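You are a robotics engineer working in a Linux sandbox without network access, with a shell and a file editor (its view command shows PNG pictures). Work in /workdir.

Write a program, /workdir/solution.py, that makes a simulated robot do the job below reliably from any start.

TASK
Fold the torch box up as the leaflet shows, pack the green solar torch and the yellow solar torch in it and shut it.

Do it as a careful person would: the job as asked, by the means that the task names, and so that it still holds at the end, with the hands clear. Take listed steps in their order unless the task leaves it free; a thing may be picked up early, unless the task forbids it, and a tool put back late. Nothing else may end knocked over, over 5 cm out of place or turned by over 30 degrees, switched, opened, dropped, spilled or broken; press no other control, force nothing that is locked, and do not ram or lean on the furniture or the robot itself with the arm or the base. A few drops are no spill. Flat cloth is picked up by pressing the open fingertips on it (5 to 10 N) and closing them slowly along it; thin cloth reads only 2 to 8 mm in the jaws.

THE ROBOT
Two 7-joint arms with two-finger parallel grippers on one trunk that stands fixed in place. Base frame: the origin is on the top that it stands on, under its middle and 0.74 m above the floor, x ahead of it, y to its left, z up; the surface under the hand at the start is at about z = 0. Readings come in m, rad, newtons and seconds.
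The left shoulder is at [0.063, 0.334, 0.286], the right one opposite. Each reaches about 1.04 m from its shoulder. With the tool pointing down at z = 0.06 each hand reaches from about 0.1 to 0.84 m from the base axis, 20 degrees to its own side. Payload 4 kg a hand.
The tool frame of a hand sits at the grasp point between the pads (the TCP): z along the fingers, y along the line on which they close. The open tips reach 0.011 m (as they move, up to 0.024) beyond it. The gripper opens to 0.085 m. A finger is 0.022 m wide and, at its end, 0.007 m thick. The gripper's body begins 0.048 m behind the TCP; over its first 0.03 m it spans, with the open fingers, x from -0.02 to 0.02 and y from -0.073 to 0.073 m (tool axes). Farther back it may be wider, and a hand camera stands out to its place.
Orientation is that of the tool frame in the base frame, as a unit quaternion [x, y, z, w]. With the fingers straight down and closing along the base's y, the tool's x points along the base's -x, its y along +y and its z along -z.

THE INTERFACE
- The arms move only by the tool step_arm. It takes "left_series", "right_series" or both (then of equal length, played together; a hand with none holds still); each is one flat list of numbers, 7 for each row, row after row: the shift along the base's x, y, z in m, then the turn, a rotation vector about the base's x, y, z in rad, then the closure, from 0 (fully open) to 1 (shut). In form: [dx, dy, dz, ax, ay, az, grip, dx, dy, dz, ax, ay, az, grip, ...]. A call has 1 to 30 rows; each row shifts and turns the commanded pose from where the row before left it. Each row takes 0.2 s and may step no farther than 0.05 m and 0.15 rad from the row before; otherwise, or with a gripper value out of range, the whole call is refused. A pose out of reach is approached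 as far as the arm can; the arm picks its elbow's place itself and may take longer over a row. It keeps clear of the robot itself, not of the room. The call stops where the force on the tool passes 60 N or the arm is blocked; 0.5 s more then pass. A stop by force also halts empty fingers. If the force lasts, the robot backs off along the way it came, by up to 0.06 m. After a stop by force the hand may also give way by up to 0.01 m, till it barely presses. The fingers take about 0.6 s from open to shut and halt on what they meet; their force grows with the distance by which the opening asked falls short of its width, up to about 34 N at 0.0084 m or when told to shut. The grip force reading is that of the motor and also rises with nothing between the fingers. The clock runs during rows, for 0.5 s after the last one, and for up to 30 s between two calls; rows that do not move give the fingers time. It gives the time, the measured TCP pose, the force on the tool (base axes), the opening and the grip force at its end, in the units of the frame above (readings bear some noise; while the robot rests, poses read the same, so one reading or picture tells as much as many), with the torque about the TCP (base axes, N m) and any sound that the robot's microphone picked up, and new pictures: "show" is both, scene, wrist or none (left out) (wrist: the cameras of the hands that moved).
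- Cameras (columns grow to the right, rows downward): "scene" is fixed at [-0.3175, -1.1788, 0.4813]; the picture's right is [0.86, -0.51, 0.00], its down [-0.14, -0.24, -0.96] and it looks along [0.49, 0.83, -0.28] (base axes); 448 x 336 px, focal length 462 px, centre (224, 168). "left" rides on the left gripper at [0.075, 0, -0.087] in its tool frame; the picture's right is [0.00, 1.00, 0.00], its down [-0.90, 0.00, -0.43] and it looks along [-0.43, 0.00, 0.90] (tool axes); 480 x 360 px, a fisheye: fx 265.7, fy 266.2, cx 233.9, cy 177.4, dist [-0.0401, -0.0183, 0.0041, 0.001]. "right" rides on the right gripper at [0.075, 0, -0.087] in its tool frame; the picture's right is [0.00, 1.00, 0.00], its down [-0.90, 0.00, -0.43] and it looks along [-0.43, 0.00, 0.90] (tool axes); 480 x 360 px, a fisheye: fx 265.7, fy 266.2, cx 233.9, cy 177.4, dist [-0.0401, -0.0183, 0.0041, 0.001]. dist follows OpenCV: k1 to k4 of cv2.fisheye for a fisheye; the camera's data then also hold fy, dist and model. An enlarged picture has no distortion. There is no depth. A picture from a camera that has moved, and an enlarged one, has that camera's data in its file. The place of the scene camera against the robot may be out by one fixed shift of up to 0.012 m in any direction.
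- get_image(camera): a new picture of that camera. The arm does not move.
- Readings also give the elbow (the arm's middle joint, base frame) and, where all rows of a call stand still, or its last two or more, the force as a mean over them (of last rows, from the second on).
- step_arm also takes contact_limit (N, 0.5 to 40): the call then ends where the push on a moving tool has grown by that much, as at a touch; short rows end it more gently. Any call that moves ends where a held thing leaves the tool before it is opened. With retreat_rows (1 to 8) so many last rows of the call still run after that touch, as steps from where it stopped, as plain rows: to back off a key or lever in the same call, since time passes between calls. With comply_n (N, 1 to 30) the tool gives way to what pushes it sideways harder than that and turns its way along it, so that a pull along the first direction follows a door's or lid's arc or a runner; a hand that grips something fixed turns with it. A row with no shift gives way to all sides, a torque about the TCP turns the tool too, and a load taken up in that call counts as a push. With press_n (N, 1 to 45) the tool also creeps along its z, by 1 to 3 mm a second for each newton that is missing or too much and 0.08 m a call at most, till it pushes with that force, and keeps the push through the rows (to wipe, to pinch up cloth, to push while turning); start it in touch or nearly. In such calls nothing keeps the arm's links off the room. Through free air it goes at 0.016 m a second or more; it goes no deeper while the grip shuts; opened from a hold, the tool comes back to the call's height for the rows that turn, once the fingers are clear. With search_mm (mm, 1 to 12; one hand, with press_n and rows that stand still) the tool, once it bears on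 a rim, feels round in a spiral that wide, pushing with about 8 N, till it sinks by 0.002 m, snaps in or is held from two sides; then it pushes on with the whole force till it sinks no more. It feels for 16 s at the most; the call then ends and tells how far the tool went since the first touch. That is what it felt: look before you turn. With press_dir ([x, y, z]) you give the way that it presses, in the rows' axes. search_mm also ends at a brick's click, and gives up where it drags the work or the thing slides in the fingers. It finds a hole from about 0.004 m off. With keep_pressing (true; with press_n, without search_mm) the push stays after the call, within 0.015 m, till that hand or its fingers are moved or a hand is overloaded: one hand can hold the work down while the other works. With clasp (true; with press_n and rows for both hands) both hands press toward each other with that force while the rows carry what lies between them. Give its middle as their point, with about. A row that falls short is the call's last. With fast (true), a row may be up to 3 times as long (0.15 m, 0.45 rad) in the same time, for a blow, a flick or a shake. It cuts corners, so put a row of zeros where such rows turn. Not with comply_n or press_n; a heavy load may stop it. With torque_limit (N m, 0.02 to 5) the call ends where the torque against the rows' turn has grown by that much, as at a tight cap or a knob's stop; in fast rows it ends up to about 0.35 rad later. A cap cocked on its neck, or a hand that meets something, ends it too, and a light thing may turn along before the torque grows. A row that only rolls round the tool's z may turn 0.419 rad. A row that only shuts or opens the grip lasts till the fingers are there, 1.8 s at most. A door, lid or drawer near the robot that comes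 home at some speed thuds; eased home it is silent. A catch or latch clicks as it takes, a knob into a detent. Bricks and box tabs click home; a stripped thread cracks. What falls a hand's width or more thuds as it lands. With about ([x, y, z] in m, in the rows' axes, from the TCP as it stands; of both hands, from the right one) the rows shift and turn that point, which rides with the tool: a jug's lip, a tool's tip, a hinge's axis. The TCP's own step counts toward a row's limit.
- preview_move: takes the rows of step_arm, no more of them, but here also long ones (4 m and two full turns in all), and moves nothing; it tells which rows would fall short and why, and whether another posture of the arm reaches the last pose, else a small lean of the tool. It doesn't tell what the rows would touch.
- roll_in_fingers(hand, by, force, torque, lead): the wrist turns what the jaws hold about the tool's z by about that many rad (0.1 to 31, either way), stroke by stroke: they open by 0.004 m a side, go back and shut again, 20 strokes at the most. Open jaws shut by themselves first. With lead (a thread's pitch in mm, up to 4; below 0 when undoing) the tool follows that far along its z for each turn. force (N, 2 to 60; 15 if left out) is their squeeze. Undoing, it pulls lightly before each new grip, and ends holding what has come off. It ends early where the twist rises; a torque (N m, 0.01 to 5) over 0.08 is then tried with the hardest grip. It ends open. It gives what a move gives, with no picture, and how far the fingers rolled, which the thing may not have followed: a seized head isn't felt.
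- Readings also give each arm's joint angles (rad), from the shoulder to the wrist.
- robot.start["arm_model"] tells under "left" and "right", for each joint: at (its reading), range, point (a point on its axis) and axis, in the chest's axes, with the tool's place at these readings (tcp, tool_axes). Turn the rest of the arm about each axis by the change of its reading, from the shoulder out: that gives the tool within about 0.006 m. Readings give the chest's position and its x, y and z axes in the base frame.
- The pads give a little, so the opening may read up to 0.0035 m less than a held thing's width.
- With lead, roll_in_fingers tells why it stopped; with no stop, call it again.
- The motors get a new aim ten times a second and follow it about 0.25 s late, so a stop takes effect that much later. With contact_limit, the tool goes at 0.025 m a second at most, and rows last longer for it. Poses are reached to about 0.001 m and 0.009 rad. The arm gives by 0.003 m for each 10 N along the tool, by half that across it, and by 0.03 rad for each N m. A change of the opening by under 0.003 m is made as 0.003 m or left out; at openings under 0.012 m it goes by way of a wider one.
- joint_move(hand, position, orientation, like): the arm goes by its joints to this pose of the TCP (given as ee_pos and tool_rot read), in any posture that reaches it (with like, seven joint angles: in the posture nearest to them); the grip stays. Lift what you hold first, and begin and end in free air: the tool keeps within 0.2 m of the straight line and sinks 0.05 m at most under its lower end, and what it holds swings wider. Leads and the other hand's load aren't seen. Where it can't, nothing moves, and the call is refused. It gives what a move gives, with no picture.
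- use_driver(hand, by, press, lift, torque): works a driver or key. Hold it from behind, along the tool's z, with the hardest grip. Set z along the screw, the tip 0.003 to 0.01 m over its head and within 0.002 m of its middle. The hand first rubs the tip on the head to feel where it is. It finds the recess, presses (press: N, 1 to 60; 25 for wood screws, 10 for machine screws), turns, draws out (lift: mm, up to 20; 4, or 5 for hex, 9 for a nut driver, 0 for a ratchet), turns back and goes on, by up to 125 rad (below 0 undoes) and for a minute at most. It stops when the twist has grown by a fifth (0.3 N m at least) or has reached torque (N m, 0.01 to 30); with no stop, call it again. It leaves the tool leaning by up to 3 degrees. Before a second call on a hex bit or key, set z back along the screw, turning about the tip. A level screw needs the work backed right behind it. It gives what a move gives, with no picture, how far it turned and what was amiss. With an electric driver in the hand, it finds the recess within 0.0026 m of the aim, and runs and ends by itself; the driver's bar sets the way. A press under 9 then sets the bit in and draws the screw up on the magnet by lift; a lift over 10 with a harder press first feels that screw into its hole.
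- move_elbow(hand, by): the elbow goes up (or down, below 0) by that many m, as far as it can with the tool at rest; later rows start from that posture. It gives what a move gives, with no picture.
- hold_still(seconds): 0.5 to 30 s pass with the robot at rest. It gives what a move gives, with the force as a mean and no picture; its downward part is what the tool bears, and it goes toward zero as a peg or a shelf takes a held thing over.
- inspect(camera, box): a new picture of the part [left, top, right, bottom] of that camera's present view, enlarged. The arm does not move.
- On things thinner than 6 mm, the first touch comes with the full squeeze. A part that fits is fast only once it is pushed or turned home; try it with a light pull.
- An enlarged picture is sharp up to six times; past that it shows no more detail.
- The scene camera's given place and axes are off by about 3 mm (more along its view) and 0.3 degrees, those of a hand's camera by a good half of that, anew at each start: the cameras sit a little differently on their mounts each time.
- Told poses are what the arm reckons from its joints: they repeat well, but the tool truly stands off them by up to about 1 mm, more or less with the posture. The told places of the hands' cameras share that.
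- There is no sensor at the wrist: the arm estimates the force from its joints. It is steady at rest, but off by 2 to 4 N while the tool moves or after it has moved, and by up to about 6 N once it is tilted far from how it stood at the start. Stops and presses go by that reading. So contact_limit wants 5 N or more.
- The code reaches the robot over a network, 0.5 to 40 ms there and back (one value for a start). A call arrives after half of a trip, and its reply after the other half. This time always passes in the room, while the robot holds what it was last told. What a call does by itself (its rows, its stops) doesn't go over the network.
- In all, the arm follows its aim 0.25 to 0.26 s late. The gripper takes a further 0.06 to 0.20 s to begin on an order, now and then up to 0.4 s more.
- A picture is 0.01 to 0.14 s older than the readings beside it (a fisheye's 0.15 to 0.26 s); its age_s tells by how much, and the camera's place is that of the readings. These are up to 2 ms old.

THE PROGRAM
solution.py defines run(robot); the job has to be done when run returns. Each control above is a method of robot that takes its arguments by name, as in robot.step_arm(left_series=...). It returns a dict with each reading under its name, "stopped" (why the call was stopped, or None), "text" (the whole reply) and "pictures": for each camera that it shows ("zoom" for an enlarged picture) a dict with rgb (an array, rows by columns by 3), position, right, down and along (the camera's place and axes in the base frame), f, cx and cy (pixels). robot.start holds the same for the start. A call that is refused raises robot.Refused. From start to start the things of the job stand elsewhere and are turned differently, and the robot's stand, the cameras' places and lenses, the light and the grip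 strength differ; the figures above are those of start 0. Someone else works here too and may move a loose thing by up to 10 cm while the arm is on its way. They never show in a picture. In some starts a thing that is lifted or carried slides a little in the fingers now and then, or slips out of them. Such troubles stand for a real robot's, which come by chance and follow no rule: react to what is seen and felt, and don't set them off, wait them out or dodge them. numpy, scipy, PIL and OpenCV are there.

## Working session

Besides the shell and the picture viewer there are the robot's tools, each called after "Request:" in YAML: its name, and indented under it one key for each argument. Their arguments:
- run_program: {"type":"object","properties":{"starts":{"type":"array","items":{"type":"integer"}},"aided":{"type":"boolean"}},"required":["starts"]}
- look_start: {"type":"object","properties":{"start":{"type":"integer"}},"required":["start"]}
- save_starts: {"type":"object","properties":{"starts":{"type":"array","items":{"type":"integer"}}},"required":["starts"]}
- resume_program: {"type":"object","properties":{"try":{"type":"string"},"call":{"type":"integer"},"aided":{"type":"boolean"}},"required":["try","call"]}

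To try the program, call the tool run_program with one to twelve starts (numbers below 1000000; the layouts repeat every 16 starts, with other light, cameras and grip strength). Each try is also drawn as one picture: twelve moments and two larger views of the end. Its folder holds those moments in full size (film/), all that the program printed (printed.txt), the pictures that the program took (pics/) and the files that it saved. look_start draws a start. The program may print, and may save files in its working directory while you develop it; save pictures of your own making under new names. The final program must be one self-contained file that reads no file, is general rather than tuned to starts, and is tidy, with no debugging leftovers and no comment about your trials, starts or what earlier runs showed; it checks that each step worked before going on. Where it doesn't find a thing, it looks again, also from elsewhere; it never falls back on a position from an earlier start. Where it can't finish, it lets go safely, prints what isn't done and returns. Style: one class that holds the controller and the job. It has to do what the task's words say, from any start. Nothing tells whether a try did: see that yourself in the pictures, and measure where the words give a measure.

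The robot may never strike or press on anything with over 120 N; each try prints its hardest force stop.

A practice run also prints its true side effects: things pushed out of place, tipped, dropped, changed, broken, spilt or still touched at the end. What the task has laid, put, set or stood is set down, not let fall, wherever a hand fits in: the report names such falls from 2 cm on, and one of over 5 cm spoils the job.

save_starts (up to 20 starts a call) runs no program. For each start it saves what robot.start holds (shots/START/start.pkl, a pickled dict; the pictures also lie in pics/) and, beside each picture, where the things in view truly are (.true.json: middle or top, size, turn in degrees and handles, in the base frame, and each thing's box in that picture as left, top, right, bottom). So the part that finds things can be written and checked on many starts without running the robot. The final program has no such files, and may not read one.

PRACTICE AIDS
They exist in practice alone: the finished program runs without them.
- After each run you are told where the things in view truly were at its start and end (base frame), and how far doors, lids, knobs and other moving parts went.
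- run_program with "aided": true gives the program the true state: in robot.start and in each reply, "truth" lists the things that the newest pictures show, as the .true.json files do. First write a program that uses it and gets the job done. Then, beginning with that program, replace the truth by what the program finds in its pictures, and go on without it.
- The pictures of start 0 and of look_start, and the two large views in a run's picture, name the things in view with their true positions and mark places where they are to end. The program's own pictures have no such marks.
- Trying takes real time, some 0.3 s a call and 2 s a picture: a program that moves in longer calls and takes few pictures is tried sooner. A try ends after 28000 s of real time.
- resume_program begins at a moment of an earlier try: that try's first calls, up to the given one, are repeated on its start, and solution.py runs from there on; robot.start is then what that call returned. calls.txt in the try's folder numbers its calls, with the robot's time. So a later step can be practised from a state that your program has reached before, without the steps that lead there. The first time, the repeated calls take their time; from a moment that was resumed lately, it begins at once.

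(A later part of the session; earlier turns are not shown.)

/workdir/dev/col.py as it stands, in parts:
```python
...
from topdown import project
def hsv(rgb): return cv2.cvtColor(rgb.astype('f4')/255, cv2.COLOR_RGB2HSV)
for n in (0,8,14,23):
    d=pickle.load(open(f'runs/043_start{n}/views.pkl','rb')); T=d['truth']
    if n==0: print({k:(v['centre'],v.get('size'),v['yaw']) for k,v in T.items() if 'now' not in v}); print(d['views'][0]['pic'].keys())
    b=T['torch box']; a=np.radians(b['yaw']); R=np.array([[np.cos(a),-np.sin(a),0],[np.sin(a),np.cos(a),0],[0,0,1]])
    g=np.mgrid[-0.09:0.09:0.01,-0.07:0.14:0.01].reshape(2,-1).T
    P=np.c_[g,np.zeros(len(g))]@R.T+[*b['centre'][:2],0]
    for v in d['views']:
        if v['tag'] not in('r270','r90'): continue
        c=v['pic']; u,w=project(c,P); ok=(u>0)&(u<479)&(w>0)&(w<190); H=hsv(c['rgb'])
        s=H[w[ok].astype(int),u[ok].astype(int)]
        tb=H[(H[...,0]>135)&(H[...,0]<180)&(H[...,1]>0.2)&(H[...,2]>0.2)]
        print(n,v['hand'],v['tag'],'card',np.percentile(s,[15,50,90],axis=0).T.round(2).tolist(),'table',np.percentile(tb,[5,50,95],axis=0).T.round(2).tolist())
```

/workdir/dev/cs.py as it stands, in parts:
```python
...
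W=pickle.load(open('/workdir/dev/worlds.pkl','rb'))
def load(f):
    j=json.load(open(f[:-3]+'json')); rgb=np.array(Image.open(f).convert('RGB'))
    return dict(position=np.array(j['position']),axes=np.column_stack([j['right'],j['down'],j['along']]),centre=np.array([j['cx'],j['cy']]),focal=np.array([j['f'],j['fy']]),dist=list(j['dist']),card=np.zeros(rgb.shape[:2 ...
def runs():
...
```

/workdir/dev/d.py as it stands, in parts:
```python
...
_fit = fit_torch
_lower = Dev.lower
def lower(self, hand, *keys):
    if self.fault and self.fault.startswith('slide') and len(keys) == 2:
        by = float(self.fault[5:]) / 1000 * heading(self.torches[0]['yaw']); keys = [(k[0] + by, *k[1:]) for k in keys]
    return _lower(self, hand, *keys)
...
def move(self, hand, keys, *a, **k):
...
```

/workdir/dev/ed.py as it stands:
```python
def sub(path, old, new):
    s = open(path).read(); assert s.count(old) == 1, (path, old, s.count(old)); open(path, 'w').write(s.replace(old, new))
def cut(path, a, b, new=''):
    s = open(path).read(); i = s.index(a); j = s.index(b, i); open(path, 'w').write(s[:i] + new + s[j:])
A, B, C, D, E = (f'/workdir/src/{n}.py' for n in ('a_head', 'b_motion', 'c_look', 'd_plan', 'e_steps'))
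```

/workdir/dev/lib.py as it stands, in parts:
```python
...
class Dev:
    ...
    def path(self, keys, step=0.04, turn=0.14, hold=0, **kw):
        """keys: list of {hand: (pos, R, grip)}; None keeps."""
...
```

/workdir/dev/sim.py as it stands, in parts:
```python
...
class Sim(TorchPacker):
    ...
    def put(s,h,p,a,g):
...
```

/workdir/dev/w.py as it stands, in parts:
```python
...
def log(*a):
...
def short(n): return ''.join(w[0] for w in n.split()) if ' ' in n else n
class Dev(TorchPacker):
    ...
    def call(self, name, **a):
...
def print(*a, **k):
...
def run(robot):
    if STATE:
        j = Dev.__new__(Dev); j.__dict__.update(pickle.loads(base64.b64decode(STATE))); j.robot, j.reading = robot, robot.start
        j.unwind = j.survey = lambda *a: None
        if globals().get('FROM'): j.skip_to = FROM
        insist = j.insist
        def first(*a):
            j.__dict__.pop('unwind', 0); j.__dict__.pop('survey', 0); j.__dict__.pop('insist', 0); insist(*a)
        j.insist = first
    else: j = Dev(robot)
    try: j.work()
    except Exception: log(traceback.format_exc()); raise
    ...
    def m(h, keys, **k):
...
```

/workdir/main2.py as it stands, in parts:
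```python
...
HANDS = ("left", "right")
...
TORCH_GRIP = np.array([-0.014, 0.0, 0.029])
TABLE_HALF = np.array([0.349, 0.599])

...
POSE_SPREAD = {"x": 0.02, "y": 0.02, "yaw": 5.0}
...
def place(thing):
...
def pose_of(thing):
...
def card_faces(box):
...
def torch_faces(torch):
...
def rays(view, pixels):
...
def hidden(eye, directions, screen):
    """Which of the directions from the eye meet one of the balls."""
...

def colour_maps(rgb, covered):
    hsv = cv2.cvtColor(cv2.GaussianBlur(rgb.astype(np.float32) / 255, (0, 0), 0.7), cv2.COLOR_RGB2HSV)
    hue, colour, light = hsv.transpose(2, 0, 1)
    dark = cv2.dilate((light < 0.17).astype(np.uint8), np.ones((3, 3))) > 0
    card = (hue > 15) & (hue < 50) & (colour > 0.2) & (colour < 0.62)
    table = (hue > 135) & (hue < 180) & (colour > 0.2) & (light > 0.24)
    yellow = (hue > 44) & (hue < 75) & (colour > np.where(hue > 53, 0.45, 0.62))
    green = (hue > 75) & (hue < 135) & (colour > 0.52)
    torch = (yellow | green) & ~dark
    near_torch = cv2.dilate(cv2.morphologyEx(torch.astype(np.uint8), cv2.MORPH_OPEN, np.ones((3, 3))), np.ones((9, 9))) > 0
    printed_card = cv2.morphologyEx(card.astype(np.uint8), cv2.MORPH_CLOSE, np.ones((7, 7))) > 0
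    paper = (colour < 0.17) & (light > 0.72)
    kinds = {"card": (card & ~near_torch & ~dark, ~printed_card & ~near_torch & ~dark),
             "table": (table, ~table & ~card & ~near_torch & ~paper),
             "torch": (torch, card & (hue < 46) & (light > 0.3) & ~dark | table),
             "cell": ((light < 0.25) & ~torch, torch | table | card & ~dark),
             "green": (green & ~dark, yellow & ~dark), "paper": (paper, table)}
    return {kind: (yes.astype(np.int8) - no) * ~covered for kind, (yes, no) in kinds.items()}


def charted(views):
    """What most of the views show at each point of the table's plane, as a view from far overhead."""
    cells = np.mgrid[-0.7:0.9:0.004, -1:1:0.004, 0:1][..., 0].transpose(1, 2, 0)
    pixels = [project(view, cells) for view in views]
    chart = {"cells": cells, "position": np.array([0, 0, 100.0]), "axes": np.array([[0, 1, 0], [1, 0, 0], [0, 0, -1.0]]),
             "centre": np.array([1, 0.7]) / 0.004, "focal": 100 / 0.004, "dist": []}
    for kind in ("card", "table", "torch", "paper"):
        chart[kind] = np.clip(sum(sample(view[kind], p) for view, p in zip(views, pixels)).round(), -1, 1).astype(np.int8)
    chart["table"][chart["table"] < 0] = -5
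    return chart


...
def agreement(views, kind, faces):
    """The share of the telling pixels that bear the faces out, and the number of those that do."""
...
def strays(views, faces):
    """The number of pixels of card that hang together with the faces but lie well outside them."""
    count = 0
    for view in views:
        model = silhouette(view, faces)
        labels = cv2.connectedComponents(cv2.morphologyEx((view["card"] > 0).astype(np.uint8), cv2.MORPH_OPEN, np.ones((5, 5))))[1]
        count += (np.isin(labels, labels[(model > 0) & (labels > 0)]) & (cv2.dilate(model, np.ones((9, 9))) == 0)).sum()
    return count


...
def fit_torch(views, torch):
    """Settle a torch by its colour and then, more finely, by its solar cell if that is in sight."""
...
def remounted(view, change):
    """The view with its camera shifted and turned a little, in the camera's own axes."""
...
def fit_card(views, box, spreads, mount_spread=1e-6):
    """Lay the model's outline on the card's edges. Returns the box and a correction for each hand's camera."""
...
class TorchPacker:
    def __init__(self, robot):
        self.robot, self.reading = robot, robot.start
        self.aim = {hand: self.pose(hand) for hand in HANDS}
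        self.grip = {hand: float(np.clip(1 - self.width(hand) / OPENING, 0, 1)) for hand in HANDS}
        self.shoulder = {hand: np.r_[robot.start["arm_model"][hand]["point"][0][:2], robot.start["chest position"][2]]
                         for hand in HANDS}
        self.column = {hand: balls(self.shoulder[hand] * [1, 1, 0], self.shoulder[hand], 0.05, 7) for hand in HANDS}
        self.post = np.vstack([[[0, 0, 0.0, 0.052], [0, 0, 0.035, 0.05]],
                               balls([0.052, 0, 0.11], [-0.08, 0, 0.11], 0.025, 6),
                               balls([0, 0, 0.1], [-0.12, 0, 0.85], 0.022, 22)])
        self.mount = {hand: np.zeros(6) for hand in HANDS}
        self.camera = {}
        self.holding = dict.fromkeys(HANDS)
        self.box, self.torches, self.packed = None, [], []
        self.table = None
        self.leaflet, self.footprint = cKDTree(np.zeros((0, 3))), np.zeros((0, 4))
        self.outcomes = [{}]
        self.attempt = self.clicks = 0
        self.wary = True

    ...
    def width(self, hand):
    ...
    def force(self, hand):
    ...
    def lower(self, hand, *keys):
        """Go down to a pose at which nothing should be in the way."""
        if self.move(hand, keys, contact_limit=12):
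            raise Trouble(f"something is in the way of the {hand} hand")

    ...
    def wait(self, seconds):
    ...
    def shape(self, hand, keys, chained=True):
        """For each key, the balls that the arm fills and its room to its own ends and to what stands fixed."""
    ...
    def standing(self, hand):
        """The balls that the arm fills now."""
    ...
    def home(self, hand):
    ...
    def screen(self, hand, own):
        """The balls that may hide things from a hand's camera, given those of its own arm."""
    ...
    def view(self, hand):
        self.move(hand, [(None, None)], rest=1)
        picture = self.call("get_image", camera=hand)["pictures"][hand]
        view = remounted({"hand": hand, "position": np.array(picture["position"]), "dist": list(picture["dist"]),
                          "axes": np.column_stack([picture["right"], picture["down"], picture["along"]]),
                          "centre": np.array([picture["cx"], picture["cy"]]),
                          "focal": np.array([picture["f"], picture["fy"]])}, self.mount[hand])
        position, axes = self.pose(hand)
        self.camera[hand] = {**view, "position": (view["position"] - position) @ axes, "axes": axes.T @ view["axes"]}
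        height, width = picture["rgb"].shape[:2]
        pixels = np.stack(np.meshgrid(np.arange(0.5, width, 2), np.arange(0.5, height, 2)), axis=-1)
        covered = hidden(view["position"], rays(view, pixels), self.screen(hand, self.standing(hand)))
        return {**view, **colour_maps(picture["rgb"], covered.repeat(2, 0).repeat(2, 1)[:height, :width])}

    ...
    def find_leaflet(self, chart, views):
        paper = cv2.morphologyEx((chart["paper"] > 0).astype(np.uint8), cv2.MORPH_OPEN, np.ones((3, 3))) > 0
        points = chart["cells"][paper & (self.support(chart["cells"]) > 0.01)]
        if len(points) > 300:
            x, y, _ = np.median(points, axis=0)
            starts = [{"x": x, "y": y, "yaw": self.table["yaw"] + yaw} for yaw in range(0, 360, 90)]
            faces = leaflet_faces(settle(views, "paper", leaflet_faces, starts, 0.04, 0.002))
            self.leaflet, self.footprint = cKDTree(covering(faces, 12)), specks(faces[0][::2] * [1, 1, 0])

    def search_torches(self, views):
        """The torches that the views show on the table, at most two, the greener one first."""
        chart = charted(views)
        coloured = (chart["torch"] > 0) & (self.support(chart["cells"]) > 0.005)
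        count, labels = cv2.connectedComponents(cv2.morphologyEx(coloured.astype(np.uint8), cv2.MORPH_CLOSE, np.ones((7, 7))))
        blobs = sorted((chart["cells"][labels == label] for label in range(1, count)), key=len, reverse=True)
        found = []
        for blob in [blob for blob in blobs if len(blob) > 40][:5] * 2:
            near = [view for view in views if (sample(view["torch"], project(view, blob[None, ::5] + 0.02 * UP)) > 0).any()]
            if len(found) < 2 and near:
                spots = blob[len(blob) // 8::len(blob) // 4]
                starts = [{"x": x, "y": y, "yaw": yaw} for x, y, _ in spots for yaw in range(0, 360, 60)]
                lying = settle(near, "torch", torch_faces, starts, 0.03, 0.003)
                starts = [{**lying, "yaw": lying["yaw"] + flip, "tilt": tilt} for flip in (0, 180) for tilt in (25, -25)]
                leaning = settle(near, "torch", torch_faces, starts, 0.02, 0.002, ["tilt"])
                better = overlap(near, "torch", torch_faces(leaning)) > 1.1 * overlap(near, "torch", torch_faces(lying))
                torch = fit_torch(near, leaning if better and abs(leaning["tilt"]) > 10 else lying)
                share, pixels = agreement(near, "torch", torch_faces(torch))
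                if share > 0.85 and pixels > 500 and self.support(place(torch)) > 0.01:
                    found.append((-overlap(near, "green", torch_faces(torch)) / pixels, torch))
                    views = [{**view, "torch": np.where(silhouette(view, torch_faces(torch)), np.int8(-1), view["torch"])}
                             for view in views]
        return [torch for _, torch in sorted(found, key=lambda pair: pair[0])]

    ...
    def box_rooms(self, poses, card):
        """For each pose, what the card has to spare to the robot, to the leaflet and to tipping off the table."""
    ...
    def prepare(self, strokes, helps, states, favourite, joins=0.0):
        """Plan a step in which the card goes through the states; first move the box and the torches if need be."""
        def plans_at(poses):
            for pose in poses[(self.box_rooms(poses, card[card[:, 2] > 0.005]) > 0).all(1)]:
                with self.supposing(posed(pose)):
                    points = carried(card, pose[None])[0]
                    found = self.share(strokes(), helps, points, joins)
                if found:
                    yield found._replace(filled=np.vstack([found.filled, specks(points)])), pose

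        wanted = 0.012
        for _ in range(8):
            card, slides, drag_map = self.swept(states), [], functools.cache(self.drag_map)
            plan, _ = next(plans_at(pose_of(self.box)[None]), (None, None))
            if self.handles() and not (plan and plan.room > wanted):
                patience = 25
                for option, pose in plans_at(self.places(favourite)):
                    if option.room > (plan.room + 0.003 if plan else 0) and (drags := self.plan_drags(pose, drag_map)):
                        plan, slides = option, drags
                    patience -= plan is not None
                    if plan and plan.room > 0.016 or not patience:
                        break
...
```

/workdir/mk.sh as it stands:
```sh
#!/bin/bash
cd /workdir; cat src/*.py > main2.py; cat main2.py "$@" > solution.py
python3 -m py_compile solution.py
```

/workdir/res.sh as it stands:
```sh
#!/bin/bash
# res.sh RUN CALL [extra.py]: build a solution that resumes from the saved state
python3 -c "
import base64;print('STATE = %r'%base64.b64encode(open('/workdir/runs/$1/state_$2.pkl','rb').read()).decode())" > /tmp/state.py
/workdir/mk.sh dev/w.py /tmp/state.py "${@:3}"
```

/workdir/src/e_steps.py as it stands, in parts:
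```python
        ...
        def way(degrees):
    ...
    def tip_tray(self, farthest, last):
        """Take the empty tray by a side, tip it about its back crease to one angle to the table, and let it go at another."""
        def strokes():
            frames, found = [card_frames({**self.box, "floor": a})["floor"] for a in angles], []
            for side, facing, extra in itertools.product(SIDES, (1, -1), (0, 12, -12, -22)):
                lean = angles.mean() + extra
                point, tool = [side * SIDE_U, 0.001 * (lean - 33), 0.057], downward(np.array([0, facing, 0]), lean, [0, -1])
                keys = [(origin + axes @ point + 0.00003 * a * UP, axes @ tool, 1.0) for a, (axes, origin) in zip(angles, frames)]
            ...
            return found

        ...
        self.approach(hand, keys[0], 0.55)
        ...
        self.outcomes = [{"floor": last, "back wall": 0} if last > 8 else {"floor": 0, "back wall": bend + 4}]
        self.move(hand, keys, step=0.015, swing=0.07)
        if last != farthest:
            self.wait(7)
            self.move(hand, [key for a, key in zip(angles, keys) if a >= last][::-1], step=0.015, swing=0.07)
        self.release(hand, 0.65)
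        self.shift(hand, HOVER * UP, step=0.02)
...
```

```bash
cd /workdir && cp main2.py /tmp/old_main.py && PYTHONPATH=dev python3 - <<'EOF'
from ed import *
cut(A,'def colour_maps(','def charted(','''def hsv(rgb):
    return cv2.cvtColor(cv2.GaussianBlur(rgb.astype(np.float32) / 255, (0, 0), 0.7), cv2.COLOR_RGB2HSV).transpose(2, 0, 1)


def filtered(mask, operation, size):
    return cv2.morphologyEx(mask.astype(np.uint8), operation, np.ones((size, size))) > 0


def colour_casts(rgb):
    """What each of the table's pixels in a picture says about the camera's gains for red, green and blue."""
    hue, colour, light = hsv(rgb)
    table = rgb[(hue > 120) & (hue < 190) & (colour > 0.15) & (light > 0.3)][::50]
    return table / table[:, 1:2] / TABLE_GREEN


def colour_maps(rgb, cast, covered):
    (hue, colour, light), glare = hsv(rgb / cast), hsv(rgb)[2] > 0.97
    dark = filtered(light < 0.17, cv2.MORPH_DILATE, 3)
    card = (hue > 15) & (hue < np.where(glare, 80, 50)) & (colour > 0.2) & (colour < 0.62)
    table = (hue > 135) & (hue < 180) & (colour > 0.2) & (light > 0.24)
    yellow = (hue > 44) & (hue < 75) & (colour > np.where(hue > 53, 0.45, 0.62))
    green = (hue > 75) & (hue < 135) & (colour > 0.52)
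    torch = (yellow | green) & ~dark
    near_torch = filtered(filtered(torch, cv2.MORPH_OPEN, 3), cv2.MORPH_DILATE, 9)
    paper = (colour < 0.17) & (light > 0.72)
    # Card in the table's green light does not speak against card, nor does what the card or a torch encloses.
    shaded = filtered((hue >= 50) & (hue < 100) & (colour > 0.2), cv2.MORPH_OPEN, 5)
    rest = ~filtered(card, cv2.MORPH_CLOSE, 7) & ~near_torch & ~shaded
    _, labels, stats, _ = cv2.connectedComponentsWithStats(rest.astype(np.uint8))
    kinds = {"card": (card & ~near_torch & ~dark, rest & ~dark & (stats[labels, cv2.CC_STAT_AREA] > 3000)),
             "table": (table, ~table & ~card & ~near_torch & ~paper),
             "torch": (torch, card & (hue < 46) & (light > 0.3) & ~dark | table),
             "cell": ((light < 0.25) & ~torch, torch | table | card & ~dark),
             "green": (green & ~dark, yellow & ~dark), "paper": (paper, table)}
    return {kind: (yes.astype(np.int8) - no) * ~covered for kind, (yes, no) in kinds.items()}


''')
sub(A,'TABLE_HALF = np.array([0.349, 0.599])','TABLE_HALF, TABLE_GREEN = np.array([0.349, 0.599]), np.array([0.555, 1.0, 0.85])')
sub(A,'''        labels = cv2.connectedComponents(cv2.morphologyEx((view["card"] > 0).astype(np.uint8), cv2.MORPH_OPEN, np.ones((5, 5))))[1]
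        count += (np.isin(labels, labels[(model > 0) & (labels > 0)]) & (cv2.dilate(model, np.ones((9, 9))) == 0)).sum()''','''        labels = cv2.connectedComponents(filtered(view["card"] > 0, cv2.MORPH_OPEN, 5).astype(np.uint8))[1]
        count += (np.isin(labels, labels[(model > 0) & (labels > 0)]) & ~filtered(model, cv2.MORPH_DILATE, 9)).sum()''')
sub(C,'''        return {**view, **colour_maps(picture["rgb"], covered.repeat(2, 0).repeat(2, 1)[:height, :width])}''','''        self.casts[hand] = np.vstack([self.casts[hand], colour_casts(picture["rgb"])])
        cast = np.median(self.casts[hand], axis=0)
        return {**view, **colour_maps(picture["rgb"], cast, covered.repeat(2, 0).repeat(2, 1)[:height, :width])}''')
sub(C,'''cv2.morphologyEx((chart["paper"] > 0).astype(np.uint8), cv2.MORPH_OPEN, np.ones((3, 3))) > 0''','''filtered(chart["paper"] > 0, cv2.MORPH_OPEN, 3)''')
sub(C,'''cv2.connectedComponents(cv2.morphologyEx(coloured.astype(np.uint8), cv2.MORPH_CLOSE, np.ones((7, 7))))''','''cv2.connectedComponents(filtered(coloured, cv2.MORPH_CLOSE, 7).astype(np.uint8))''')
sub(B,'''        self.camera = {}
''','''        self.camera, self.casts = {}, {hand: np.ones((100, 3)) for hand in HANDS}
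''')
EOF
./mk.sh; cat > /tmp/cm.py <<'EOF'
import sys,glob,os; sys.path.insert(0,'/workdir'); sys.path.insert(0,'/tmp')
from main2 import *
import old_main
from PIL import Image
def cast_of(f):
    h='left' if 'left' in f else 'right'; c=[np.ones((100,3))]
    for g in sorted(glob.glob(os.path.dirname(f)+'/*%s.png'%h))[1:]:
        if g<=f: c.append(colour_casts(np.array(Image.open(g).convert('RGB'))))
    return np.median(np.vstack(c),axis=0)
def paint(rgb,m):
    v=np.zeros_like(rgb); v[m['card']>0]=(220,170,90); v[m['card']==0]=(90,90,90); v[m['torch']>0]=(255,255,0); v[m['green']>0]=(0,255,0); v[m['table']>0]=(0,110,80); v[m['paper']>0]=(200,200,255); return Image.fromarray(v)
if __name__=='__main__':
    fs=sys.argv[1:]; W=Image.new('RGB',(480*len(fs),1080))
    for i,f in enumerate(fs):
        rgb=np.array(Image.open(f).convert('RGB')); z=np.zeros(rgb.shape[:2],bool); c=cast_of(f); print(c.round(3))
        W.paste(Image.fromarray(rgb),(480*i,0)); W.paste(paint(rgb,old_main.colour_maps(rgb,z)),(480*i,360)); W.paste(paint(rgb,colour_maps(rgb,c,z)),(480*i,720))
    W.resize((W.width*3//4,W.height*3//4)).save('/tmp/m.png')
EOF
python3 /tmp/cm.py runs/123_start257/pics/{675_left,679_left}.png runs/123_start269/pics/{039_right,057_right}.png
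```

```text
[0.919 1.    1.028]
[0.919 1.    1.028]
[1.058 1.    1.004]
[1.047 1.    1.002]
```

View /tmp/m.png

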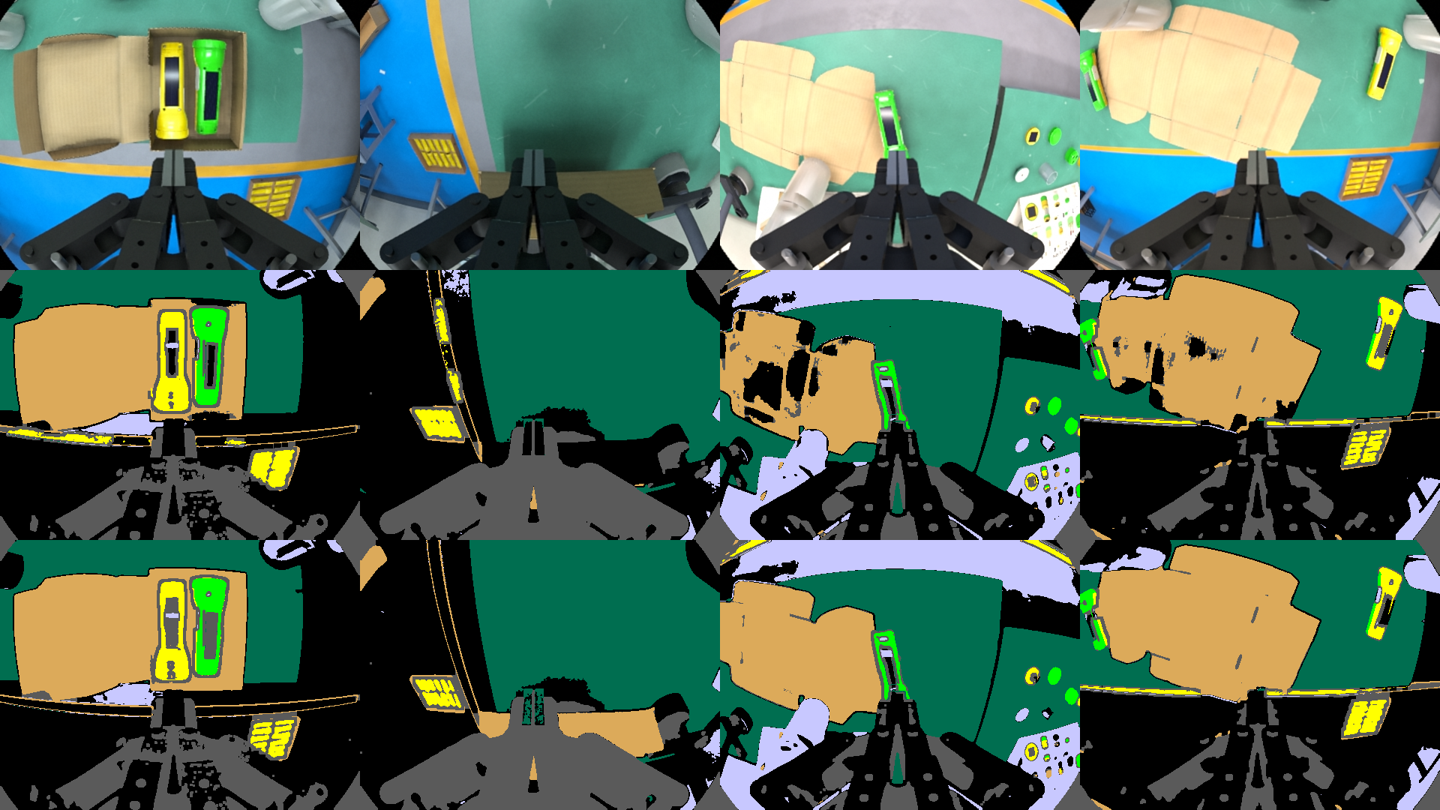

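```bash
cd /workdir/dev && export OMP_NUM_THREADS=1 OPENBLAS_NUM_THREADS=1 && cat > cs3.py <<'EOF'
from cs import *
sys.path.insert(0,'/tmp'); import old_main
from sim import Sim
import importlib, main2; importlib.reload(main2); from main2 import *
np.set_printoptions(precision=3,suppress=True,linewidth=200)
R=list(runs().items())[int(sys.argv[1])::2]; out=[]
for n,p in R:
    s=Sim(n%16); V={'old':[],'new':[]}; casts={h:np.ones((100,3)) for h in HANDS}
    for f in p[:10]:
        h='left' if 'left' in f else 'right'; v,rgb=load(f); v['hand']=h
        ax=v['axes']@s.camera[h]['axes'].T; pos=v['position']-ax@s.camera[h]['position']
        for o in HANDS: s.put(o,*s.home(o))
        s.put(h,pos,ax,1.0)
        px=np.stack(np.meshgrid(np.arange(0.5,480,2),np.arange(0.5,360,2)),axis=-1)
        cov=hidden(v['position'],rays(v,px),s.screen(h,s.standing(h))).repeat(2,0).repeat(2,1)
        casts[h]=np.vstack([casts[h],colour_casts(rgb)])
        V['old'].append({**v,**old_main.colour_maps(rgb,cov)}); V['new'].append({**v,**colour_maps(rgb,np.median(casts[h],0),cov)})
    row=[n]
    for k in V:
        v=V[k]; b,m=fit_card(v,W[n%16]['box'],POSE_SPREAD,0.0015); v=[remounted(x,m[x['hand']]) for x in v]
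        ts=W[n%16]['torches']; fs=[fit_torch(v,t) for t in ts]
        row+=[agreement(v,'card',card_faces(b))[0],1000*np.linalg.norm(place(b)-place(W[n%16]['box'])),min(agreement(v,'torch',torch_faces(t))[0] for t in fs),
              max(1000*np.linalg.norm(place(a)-place(t)) for a,t in zip(fs,ts)),agreement(v,'green',torch_faces(fs[0]))[0]-agreement(v,'green',torch_faces(fs[1]))[0]]
    out.append(row)
np.save('/tmp/cs3_%s.npy'%sys.argv[1],out)
EOF
(timeout 550 python3 cs3.py 0 & timeout 550 python3 cs3.py 1; wait); python3 -c "
import numpy as np; np.set_printoptions(precision=3,suppress=True,linewidth=200)
R=np.vstack([np.load('/tmp/cs3_%d.npy'%i) for i in (0,1)]); print(len(R)); print(np.percentile(R,[0,5,50,95,100],axis=0)); print(R[np.argsort(R[:,6])[:3]]); print(R[np.argsort(R[:,8])[:3]])"
```

```text
74
[[ 16.      0.859   0.187   0.912   0.      0.835   0.959   0.185   0.905   0.      0.837]
 [ 19.65    0.963   0.28    0.928   1.      0.842   0.963   0.344   0.935   0.376   0.847]
 [170.5     0.979   0.981   0.959   2.217   0.887   0.978   0.944   0.964   2.103   0.886]
 [261.05    0.987   1.986   0.981   4.      0.945   0.987   1.851   0.979   3.741   0.946]
 [270.      0.989   2.247   0.988   4.472   0.955   0.989   2.097   0.984   4.472   0.955]]
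[[184.      0.962   0.465   0.934   1.      0.883   0.959   0.668   0.943   2.828   0.866]
 [216.      0.96    1.383   0.953   4.472   0.867   0.961   1.513   0.958   4.472   0.871]
 [168.      0.949   0.898   0.94    2.828   0.851   0.962   0.569   0.956   3.613   0.846]]
[[269.      0.859   0.224   0.912   2.      0.892   0.976   0.28    0.905   2.      0.876]
 [ 42.      0.985   1.764   0.933   2.809   0.911   0.971   1.415   0.932   2.      0.909]
 [ 41.      0.981   0.756   0.946   0.007   0.934   0.978   0.51    0.933   0.      0.936]]
```

```bash
cd /workdir && PYTHONPATH=dev python3 - <<'EOF'
from ed import *
sub(D,'''        def plans_at(poses):
            for pose in poses[(self.box_rooms(poses, card[card[:, 2] > 0.005]) > 0).all(1)]:''','''        def plans_at(poses, spare=0.0):
            for pose in poses[(self.box_rooms(poses, card[card[:, 2] > 0.005]) > spare).all(1)]:''')
sub(D,'next(plans_at(pose_of(self.box)[None]), (None, None))','next(plans_at(pose_of(self.box)[None], -0.003), (None, None))')
EOF
sed -i "s/j.unwind = j.survey = lambda \*a: None/j.unwind = j.survey = lambda *a: None; j.__dict__.setdefault('casts', {h: np.ones((100, 3)) for h in HANDS})/" dev/w.py
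cat > /tmp/e.py <<'EOF'
STOP = "raise the back wall"
_mv = Dev.move
def note(self, hand, i):
    self.call('get_image', camera='scene'); T = self.fresh
    log('   ', self.n, i, self.force(hand), '%.1f' % (1000 * self.width(hand)), {short(k): (T[k].get('centre'), T[k].get('yaw'), T[k].get('tilt')) if k == 'torch box' else T[k].get('now') for k in T if k in ('torch box', 'back wall', 'lid', 'left side', 'right side')})
def mv(self, hand, keys, *a, **k):
    if self.holding[hand] == 'card' and len(keys) == 13:
        note(self, hand, 'clamped')
        for i in range(1, 13, 2):
            try: _mv(self, hand, keys[i:i+2], *a, **k)
            finally: note(self, hand, i)
        return False
    return _mv(self, hand, keys, *a, **k)
Dev.move = mv
ATTEMPTS = 1
EOF
./res.sh 123_start269 498 /tmp/e.py
```

```text
(no output)
```

Request:
resume_program:
  try: "123_start269"
  call: 498
  aided: true

```text
start 269: the program ran to its end; ended at 1107 s after 46 calls; force stops 0; side effects: none; picture: runs/124_start269/film.png
truly, at the start (base frame, m): torch box middle [0.256, -0.193, 0.001], turned 161.0 degrees; green solar torch middle [0.195, -0.542, 0.024], turned 100.0 degrees; torch box inside top [0.255, -0.194, 0.002], turned 161.0 degrees; yellow solar torch middle [0.175, 0.198, 0.024], turned 79.0 degrees; torch box inner wall middle [0.316, -0.018, 0.001], turned to -0.0 degrees (shut 90.0, open 0.0); torch box wall top middle [0.305, -0.051, 0.001], turned to -0.0 degrees (shut 90.0, open 0.0); torch box front wall middle [0.293, -0.084, 0.001], turned to -0.0 degrees (shut 90.0, open 0.0); torch box left front ear middle [0.42, -0.134, 0.001], turned to -0.0 degrees (shut 90.0, open 0.0); torch box left side middle [0.385, -0.238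, 0.001], turned to -0.0 degrees (shut 90.0, open 0.0); torch box right front ear middle [0.163, -0.045, 0.001], turned to -0.0 degrees (shut 90.0, open 0.0); torch box right side middle [0.127, -0.148, 0.001], turned to -0.0 degrees (shut 90.0, open 0.0); torch box left lid wing middle [0.299, -0.452, 0.001], turned to 0.0 degrees (shut 90.0, open 0.0); torch box left back ear middle [0.349, -0.341, 0.001], turned to 0.0 degrees (shut 90.0, open 0.0); torch box back wall middle [0.218, -0.302, 0.001], turned to -0.0 degrees (shut 90.0, open 0.0); torch box right back ear middle [0.091, -0.252, 0.001], turned to 0.0 degrees (shut 90.0, open 0.0); torch box lid flap middle [0.147, -0.509, 0.001], turned to -0.0 degrees (shut 90.0, open 0.0)
truly, at the end (base frame, m): torch box middle [0.286, -0.079, 0.001], turned -179.0 degrees; green solar torch middle [0.198, -0.679, 0.024], turned -91.0 degrees; torch box inside top [0.286, -0.08, 0.002], turned -179.0 degrees; yellow solar torch middle [0.36, -0.681, 0.024], turned -1.0 degrees; torch box lid flap middle [0.289, -0.409, 0.047], turned to 0.3 degrees (shut 90.0, open 0.0); torch box lid middle [0.288, -0.303, 0.028], turned to -1.7 degrees (shut 90.0, open 0.0); torch box left lid wing middle [0.414, -0.306, 0.029], turned to 0.4 degrees (shut 90.0, open 0.0); torch box right lid wing middle [0.163, -0.308, 0.029], turned to 0.9 degrees (shut 90.0, open 0.0); solar lid middle [0.167, -0.95, 0.005], turned 90.0 degrees
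truly, parts that move: torch box inner wall turns from 90 (shut) to 0 (open) degrees: -0 at the start, -1.7 to 106.7 on the way, 92.8 at the end; torch box wall top turns from 90 (shut) to 0 (open) degrees: -0 at the start, -0.1 to 100.4 on the way, 86.5 at the end; torch box front wall turns from 90 (shut) to 0 (open) degrees: -0 at the start, -1.9 to 90.4 on the way, 89.6 at the end; torch box left front ear turns from 90 (shut) to 0 (open) degrees: -0 at the start, -57.3 to 153.3 on the way, 89.6 at the end; torch box left side turns from 90 (shut) to 0 (open) degrees: -0 at the start, -0 to 157.5 on the way, 89.7 at the end; torch box right front ear turns from 90 (shut) to 0 (open) degrees: -0 at the start, -58.1 to 152.8 on the way, 89.6 at the end; torch box right side turns from 90 (shut) to 0 (open) degrees: -0 at the start, -0 to 157.7 on the way, 89.1 at the end; torch box left lid wing turns from 90 (shut) to 0 (open) degrees: 0 at the start, 0 to 0.4 on the way, 0.4 at the end
Not done: the robot could not raise the back wall, and the steps after that are left.
```

```bash
cd /workdir && grep -v twist runs/124_start269/log.txt | cut -c1-220;  python3 -c "
from PIL import Image
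import glob
f=sorted(glob.glob('runs/124_start269/pics/*scene.png'))
W=Image.new('RGB',(448*3,336*2))
for i,n in enumerate(f[-6:]): W.paste(Image.open(n),(448*(i%3),336*(i//3)))
W.save('/tmp/m.png')"
```

```text
    518 clamped [ 0.2 -1.6  2.7] 2.0 {'tb': ([0.285, -0.057, 0.001], -179.0, 0), 'ls': 89.7, 'bw': 0.0, 'rs': 89.1, 'lid': -0.0}
    520 1 [-0.5 -0.1  2.2] 2.0 {'tb': ([0.285, -0.061, 0.025], -179.0, 15), 'ls': 89.9, 'bw': 13.4, 'rs': 89.1, 'lid': 1.8}
    522 3 [0.7 1.  1.1] 2.0 {'tb': ([0.286, -0.069, 0.044], -179.0, 31), 'ls': 90.1, 'bw': 29.2, 'rs': 89.1, 'lid': 1.4}
    524 5 [ 1.3 -0.1  2.5] 2.0 {'tb': ([0.286, -0.083, 0.063], -180.0, 46), 'ls': 89.9, 'bw': 44.1, 'lid': 2.1, 'rs': 89.1}
    526 7 [ 0.8 -0.8  1.8] 2.0 {'tb': ([0.286, -0.096, 0.026], -179.0, 17), 'ls': 89.7, 'bw': 17.0, 'lid': -0.3, 'rs': 89.1}
    528 9 [-1.7  1.3 19.9] 2.0 {'tb': ([0.286, -0.105, 0.045], -179.0, 32), 'ls': 89.6, 'bw': 32.4, 'lid': -0.3, 'rs': 89.1}
    530 11 [-1.  -9.  42.2] 2.0 {'tb': ([0.286, -0.12, 0.062], -179.0, 48), 'ls': 89.3, 'bw': 48.4, 'lid': -0.4, 'rs': 89.1}
  #540 see1 (0.287,-0.079,-179.4) err(1.1,0.3,-0.4) tilt 0 wt=90/86 iw=90/93 bw=10/12 lid=0/-2 rs=90/89 rbe=87/87 ls=90/90 lbe=87/88 ag 0.986 st 0.000 F43
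498-540 raise the back wall: r30 tries 1 t=1094
!! Not done: the robot could not raise the back wall, and the steps after that are left.
```

View /tmp/m.png

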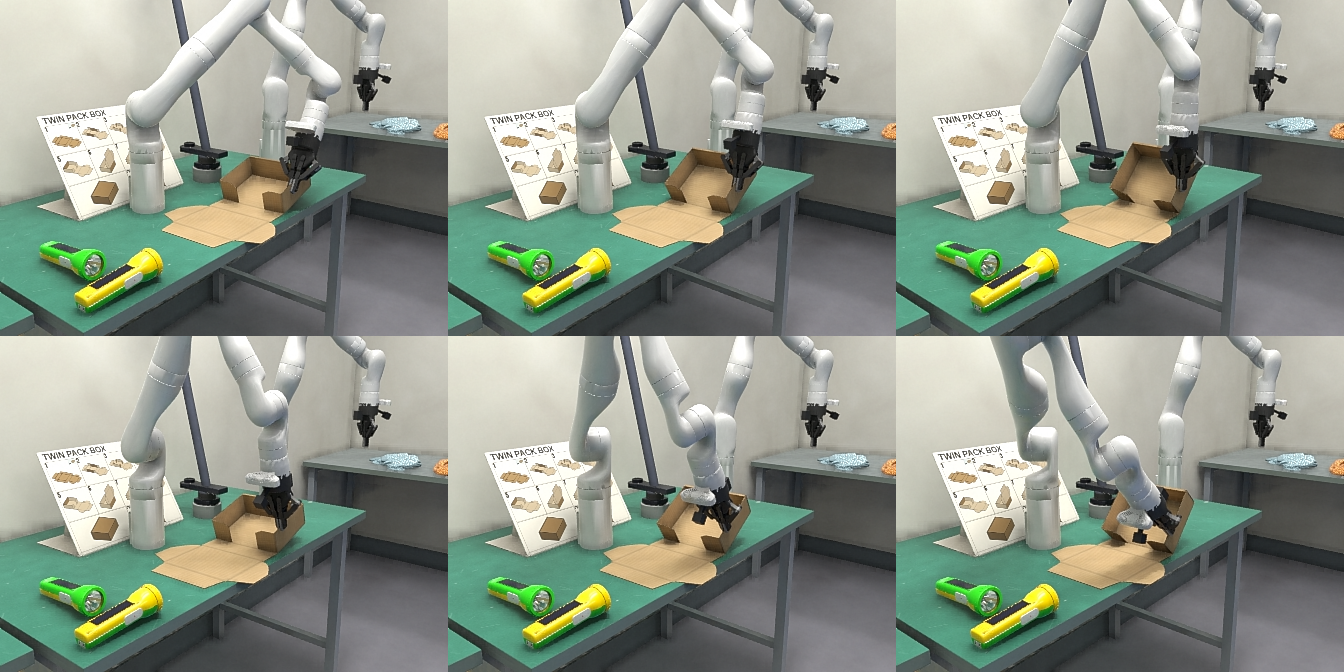

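```bash
cd /workdir && PYTHONPATH=dev python3 - <<'EOF'
from ed import *
sub(E,'''        self.move(hand, keys, step=0.015, swing=0.07)
        if last != farthest:
            self.wait(7)
            self.move(hand, [key for a, key in zip(angles, keys) if a >= last][::-1], step=0.015, swing=0.07)
''','''        self.lower(hand, *keys)
        if last != farthest:
            self.wait(7)
            self.lower(hand, *[key for a, key in zip(angles, keys) if a >= last][::-1])
''')
sub(B,'"""Go down to a pose at which nothing should be in the way."""','"""Go gently through poses at which nothing should be in the way."""')
EOF
sed -i 's/\.lower(/.ease(/g; s/def lower(/def ease(/' src/*.py dev/sim.py; sed -i 's/Dev.lower/Dev.ease/g' dev/d.py
cat > /tmp/e.py <<'EOF'
STOP = "crease the flap"
EOF
./res.sh 123_start269 498 /tmp/e.py
```

```text
(no output)
```

Request:
resume_program:
  try: "123_start269"
  call: 498
  aided: true

```text
start 269: the program ran to its end; ended at 1183 s after 72 calls; force stops 0; side effects: none; picture: runs/125_start269/film.png
truly, at the start (base frame, m): torch box middle [0.256, -0.193, 0.001], turned 161.0 degrees; green solar torch middle [0.195, -0.542, 0.024], turned 100.0 degrees; torch box inside top [0.255, -0.194, 0.002], turned 161.0 degrees; yellow solar torch middle [0.175, 0.198, 0.024], turned 79.0 degrees; torch box inner wall middle [0.316, -0.018, 0.001], turned to -0.0 degrees (shut 90.0, open 0.0); torch box wall top middle [0.305, -0.051, 0.001], turned to -0.0 degrees (shut 90.0, open 0.0); torch box front wall middle [0.293, -0.084, 0.001], turned to -0.0 degrees (shut 90.0, open 0.0); torch box left front ear middle [0.42, -0.134, 0.001], turned to -0.0 degrees (shut 90.0, open 0.0); torch box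 left side middle [0.385, -0.238, 0.001], turned to -0.0 degrees (shut 90.0, open 0.0); torch box right front ear middle [0.163, -0.045, 0.001], turned to -0.0 degrees (shut 90.0, open 0.0); torch box right side middle [0.127, -0.148, 0.001], turned to -0.0 degrees (shut 90.0, open 0.0); torch box left lid wing middle [0.299, -0.452, 0.001], turned to 0.0 degrees (shut 90.0, open 0.0); torch box left back ear middle [0.349, -0.341, 0.001], turned to 0.0 degrees (shut 90.0, open 0.0); torch box back wall middle [0.218, -0.302, 0.001], turned to -0.0 degrees (shut 90.0, open 0.0); torch box right back ear middle [0.091, -0.252, 0.001], turned to 0.0 degrees (shut 90.0, open 0.0); torch box lid flap middle [0.147, -0.509, 0.001], turned to -0.0 degrees (shut 90.0, open 0.0)
truly, at the end (base frame, m): torch box middle [0.286, -0.069, 0.042], turned -179.0 degrees; green solar torch middle [0.198, -0.679, 0.024], turned -91.0 degrees; torch box inside top [0.286, -0.071, 0.043], turned -179.0 degrees; yellow solar torch middle [0.36, -0.681, 0.024], turned -1.0 degrees; torch box lid flap middle [0.289, -0.379, 0.025], turned to 56.7 degrees (shut 90.0, open 0.0); torch box lid middle [0.288, -0.285, 0.001], turned to -0.9 degrees (shut 90.0, open 0.0); torch box left lid wing middle [0.414, -0.288, 0.001], turned to 0.3 degrees (shut 90.0, open 0.0); solar lid middle [0.167, -0.95, 0.005], turned 90.0 degrees; torch box right lid wing middle [0.162, -0.29, 0.001], turned to 0.2 degrees (shut 90.0, open 0.0)
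truly, parts that move: torch box inner wall turns from 90 (shut) to 0 (open) degrees: -0 at the start, -0 to 92.8 on the way, 92.8 at the end; torch box wall top turns from 90 (shut) to 0 (open) degrees: -0 at the start, -0 to 86.6 on the way, 86.5 at the end; torch box front wall turns from 90 (shut) to 0 (open) degrees: -0 at the start, -0 to 89.6 on the way, 89.6 at the end; torch box left front ear turns from 90 (shut) to 0 (open) degrees: -0 at the start, -0 to 89.6 on the way, 89.6 at the end; torch box left side turns from 90 (shut) to 0 (open) degrees: -0 at the start, -0 to 90 on the way, 90 at the end; torch box right front ear turns from 90 (shut) to 0 (open) degrees: -0 at the start, -0 to -0 on the way, -0 at the end; torch box right side turns from 90 (shut) to 0 (open) degrees: -0 at the start, -0 to 89.1 on the way, 89.1 at the end; torch box left lid wing turns from 90 (shut) to 0 (open) degrees: 0 at the start, 0 to 0.3 on the way, 0.3 at the end
Not done: stop, and the steps after that are left.
```

```bash
cd /workdir && grep -v twist runs/125_start269/log.txt | cut -c1-220
```

```text
  #528 see1 (0.286,-0.059,-179.3) err(0.4,10.0,0.7) tilt 30 floor=28/None fw=90/90 wt=90/87 iw=90/93 bw=0/31 rs=89/89 rbe=87/89 ls=89/90 lbe=87/89 ag 0.983 st 0.000 F4
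498-528 raise the back wall: r30 tries 1 t=1089
   [542] pin 10N lean 0
   [551] pry 1.5/-1.6 1.8 2.9 3.9
  #562 see1 (0.286,-0.060,-179.5) err(0.3,9.3,-0.5) tilt 30 floor=30/None flap=57/57 ag 0.980 st 0.000 F12
528-562 crease the flap: r30 tries 1 t=1165
!! Not done: stop, and the steps after that are left.
```

```bash
cd /workdir && cat > /tmp/e.py <<'EOF'
STOP = "crease the flap"
_ease = Dev.ease
def ease(self, hand, *keys):
    if len(keys) == 13 and not hasattr(self, 'once'):
        self.once = 1; _ease(self, hand, *keys[:7]); self.holding[hand] = None
        self.move(hand, [(None, None, 0.955), (None, None, 1.0)], rest=2); self.holding[hand] = 'card'
        self.call('get_image', camera='scene'); log('slipped', self.fresh['torch box'], self.width(hand))
        keys = keys[7:]
    return _ease(self, hand, *keys)
Dev.ease = ease
EOF
./res.sh 123_start269 498 /tmp/e.py
```

```text
(no output)
```

Request:
resume_program:
  try: "123_start269"
  call: 498
  aided: true

```text
start 269: the program ran to its end; ended at 1184 s after 75 calls; force stops 0; side effects: none; picture: runs/126_start269/film.png
truly, at the start (base frame, m): torch box middle [0.256, -0.193, 0.001], turned 161.0 degrees; green solar torch middle [0.195, -0.542, 0.024], turned 100.0 degrees; torch box inside top [0.255, -0.194, 0.002], turned 161.0 degrees; yellow solar torch middle [0.175, 0.198, 0.024], turned 79.0 degrees; torch box inner wall middle [0.316, -0.018, 0.001], turned to -0.0 degrees (shut 90.0, open 0.0); torch box wall top middle [0.305, -0.051, 0.001], turned to -0.0 degrees (shut 90.0, open 0.0); torch box front wall middle [0.293, -0.084, 0.001], turned to -0.0 degrees (shut 90.0, open 0.0); torch box left front ear middle [0.42, -0.134, 0.001],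 turned to -0.0 degrees (shut 90.0, open 0.0); torch box left side middle [0.385, -0.238, 0.001], turned to -0.0 degrees (shut 90.0, open 0.0); torch box right front ear middle [0.163, -0.045, 0.001], turned to -0.0 degrees (shut 90.0, open 0.0); torch box right side middle [0.127, -0.148, 0.001], turned to -0.0 degrees (shut 90.0, open 0.0); torch box left lid wing middle [0.299, -0.452, 0.001], turned to 0.0 degrees (shut 90.0, open 0.0); torch box left back ear middle [0.349, -0.341, 0.001], turned to 0.0 degrees (shut 90.0, open 0.0); torch box back wall middle [0.218, -0.302, 0.001], turned to -0.0 degrees (shut 90.0, open 0.0); torch box right back ear middle [0.091, -0.252, 0.001], turned to 0.0 degrees (shut 90.0, open 0.0); torch box lid flap middle [0.147, -0.509, 0.001], turned to -0.0 degrees (shut 90.0, open 0.0)
truly, at the end (base frame, m): torch box middle [0.286, -0.069, 0.042], turned -179.0 degrees; green solar torch middle [0.198, -0.679, 0.024], turned -91.0 degrees; torch box inside top [0.286, -0.07, 0.042], turned -179.0 degrees; yellow solar torch middle [0.36, -0.681, 0.024], turned -1.0 degrees; torch box lid flap middle [0.291, -0.379, 0.025], turned to 55.6 degrees (shut 90.0, open 0.0); torch box lid middle [0.289, -0.284, 0.001], turned to -0.9 degrees (shut 90.0, open 0.0); torch box left lid wing middle [0.415, -0.287, 0.002], turned to 0.3 degrees (shut 90.0, open 0.0); solar lid middle [0.167, -0.95, 0.005], turned 90.0 degrees; torch box right lid wing middle [0.163, -0.291, 0.001], turned to 0.1 degrees (shut 90.0, open 0.0)
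truly, parts that move: torch box inner wall turns from 90 (shut) to 0 (open) degrees: -0 at the start, -0 to 92.8 on the way, 92.8 at the end; torch box wall top turns from 90 (shut) to 0 (open) degrees: -0 at the start, -0 to 86.6 on the way, 86.5 at the end; torch box front wall turns from 90 (shut) to 0 (open) degrees: -0 at the start, -0 to 89.6 on the way, 89.6 at the end; torch box left front ear turns from 90 (shut) to 0 (open) degrees: -0 at the start, -0 to 89.6 on the way, 89.6 at the end; torch box left side turns from 90 (shut) to 0 (open) degrees: -0 at the start, -0 to 90 on the way, 89.9 at the end; torch box right front ear turns from 90 (shut) to 0 (open) degrees: -0 at the start, -0 to -0 on the way, -0 at the end; torch box right side turns from 90 (shut) to 0 (open) degrees: -0 at the start, -0 to 89.1 on the way, 89.1 at the end; torch box left lid wing turns from 90 (shut) to 0 (open) degrees: 0 at the start, 0 to 0.3 on the way, 0.3 at the end
Not done: stop, and the steps after that are left.
```

```bash
cd /workdir && grep -v twist runs/126_start269/log.txt | cut -c1-250
```

```text
slipped {'name': 'torch box', 'centre': [0.285, -0.083, 0.063], 'size': [0.207, 0.164, 0.002], 'yaw': -179.0, 'tilt': 46, 'foot_top_z': [0.003, 0.124]} 0.002
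  #531 see1 (0.287,-0.058,-179.1) err(0.6,10.6,-0.1) tilt 30 floor=28/None fw=90/90 wt=90/87 iw=90/93 bw=0/31 rs=89/89 rbe=87/89 ls=89/90 lbe=87/89 ag 0.985 st 0.000 F4
498-531 raise the back wall: r30 tries 1 t=1094
   [554] pry 0.2/-1.5 1.7 3.2 3.8
  #565 see1 (0.286,-0.059,-179.1) err(-0.1,9.9,-0.1) tilt 30 floor=30/None flap=56/56 ag 0.981 st 0.000 F13
531-565 crease the flap: r30 tries 1 t=1170
!! Not done: stop, and the steps after that are left.
```

```bash
cd /workdir && cat > /tmp/e.py <<'EOF'
STOP = "crease the flap"
_ease = Dev.ease
def ease(self, hand, *keys):
    if len(keys) == 13 and not hasattr(self, 'once'):
        self.once = 1; self.call('get_image', camera='scene')
        for i in range(1, 9, 2):
            self.move(hand, keys[i:i+2], step=0.015, swing=0.07); self.call('get_image', camera='scene'); log('tilt', self.fresh['torch box']['tilt'], self.width(hand))
        keys = keys[9:]
    return _ease(self, hand, *keys)
Dev.ease = ease
EOF
./res.sh 123_start269 498 /tmp/e.py
```

```text
(no output)
```

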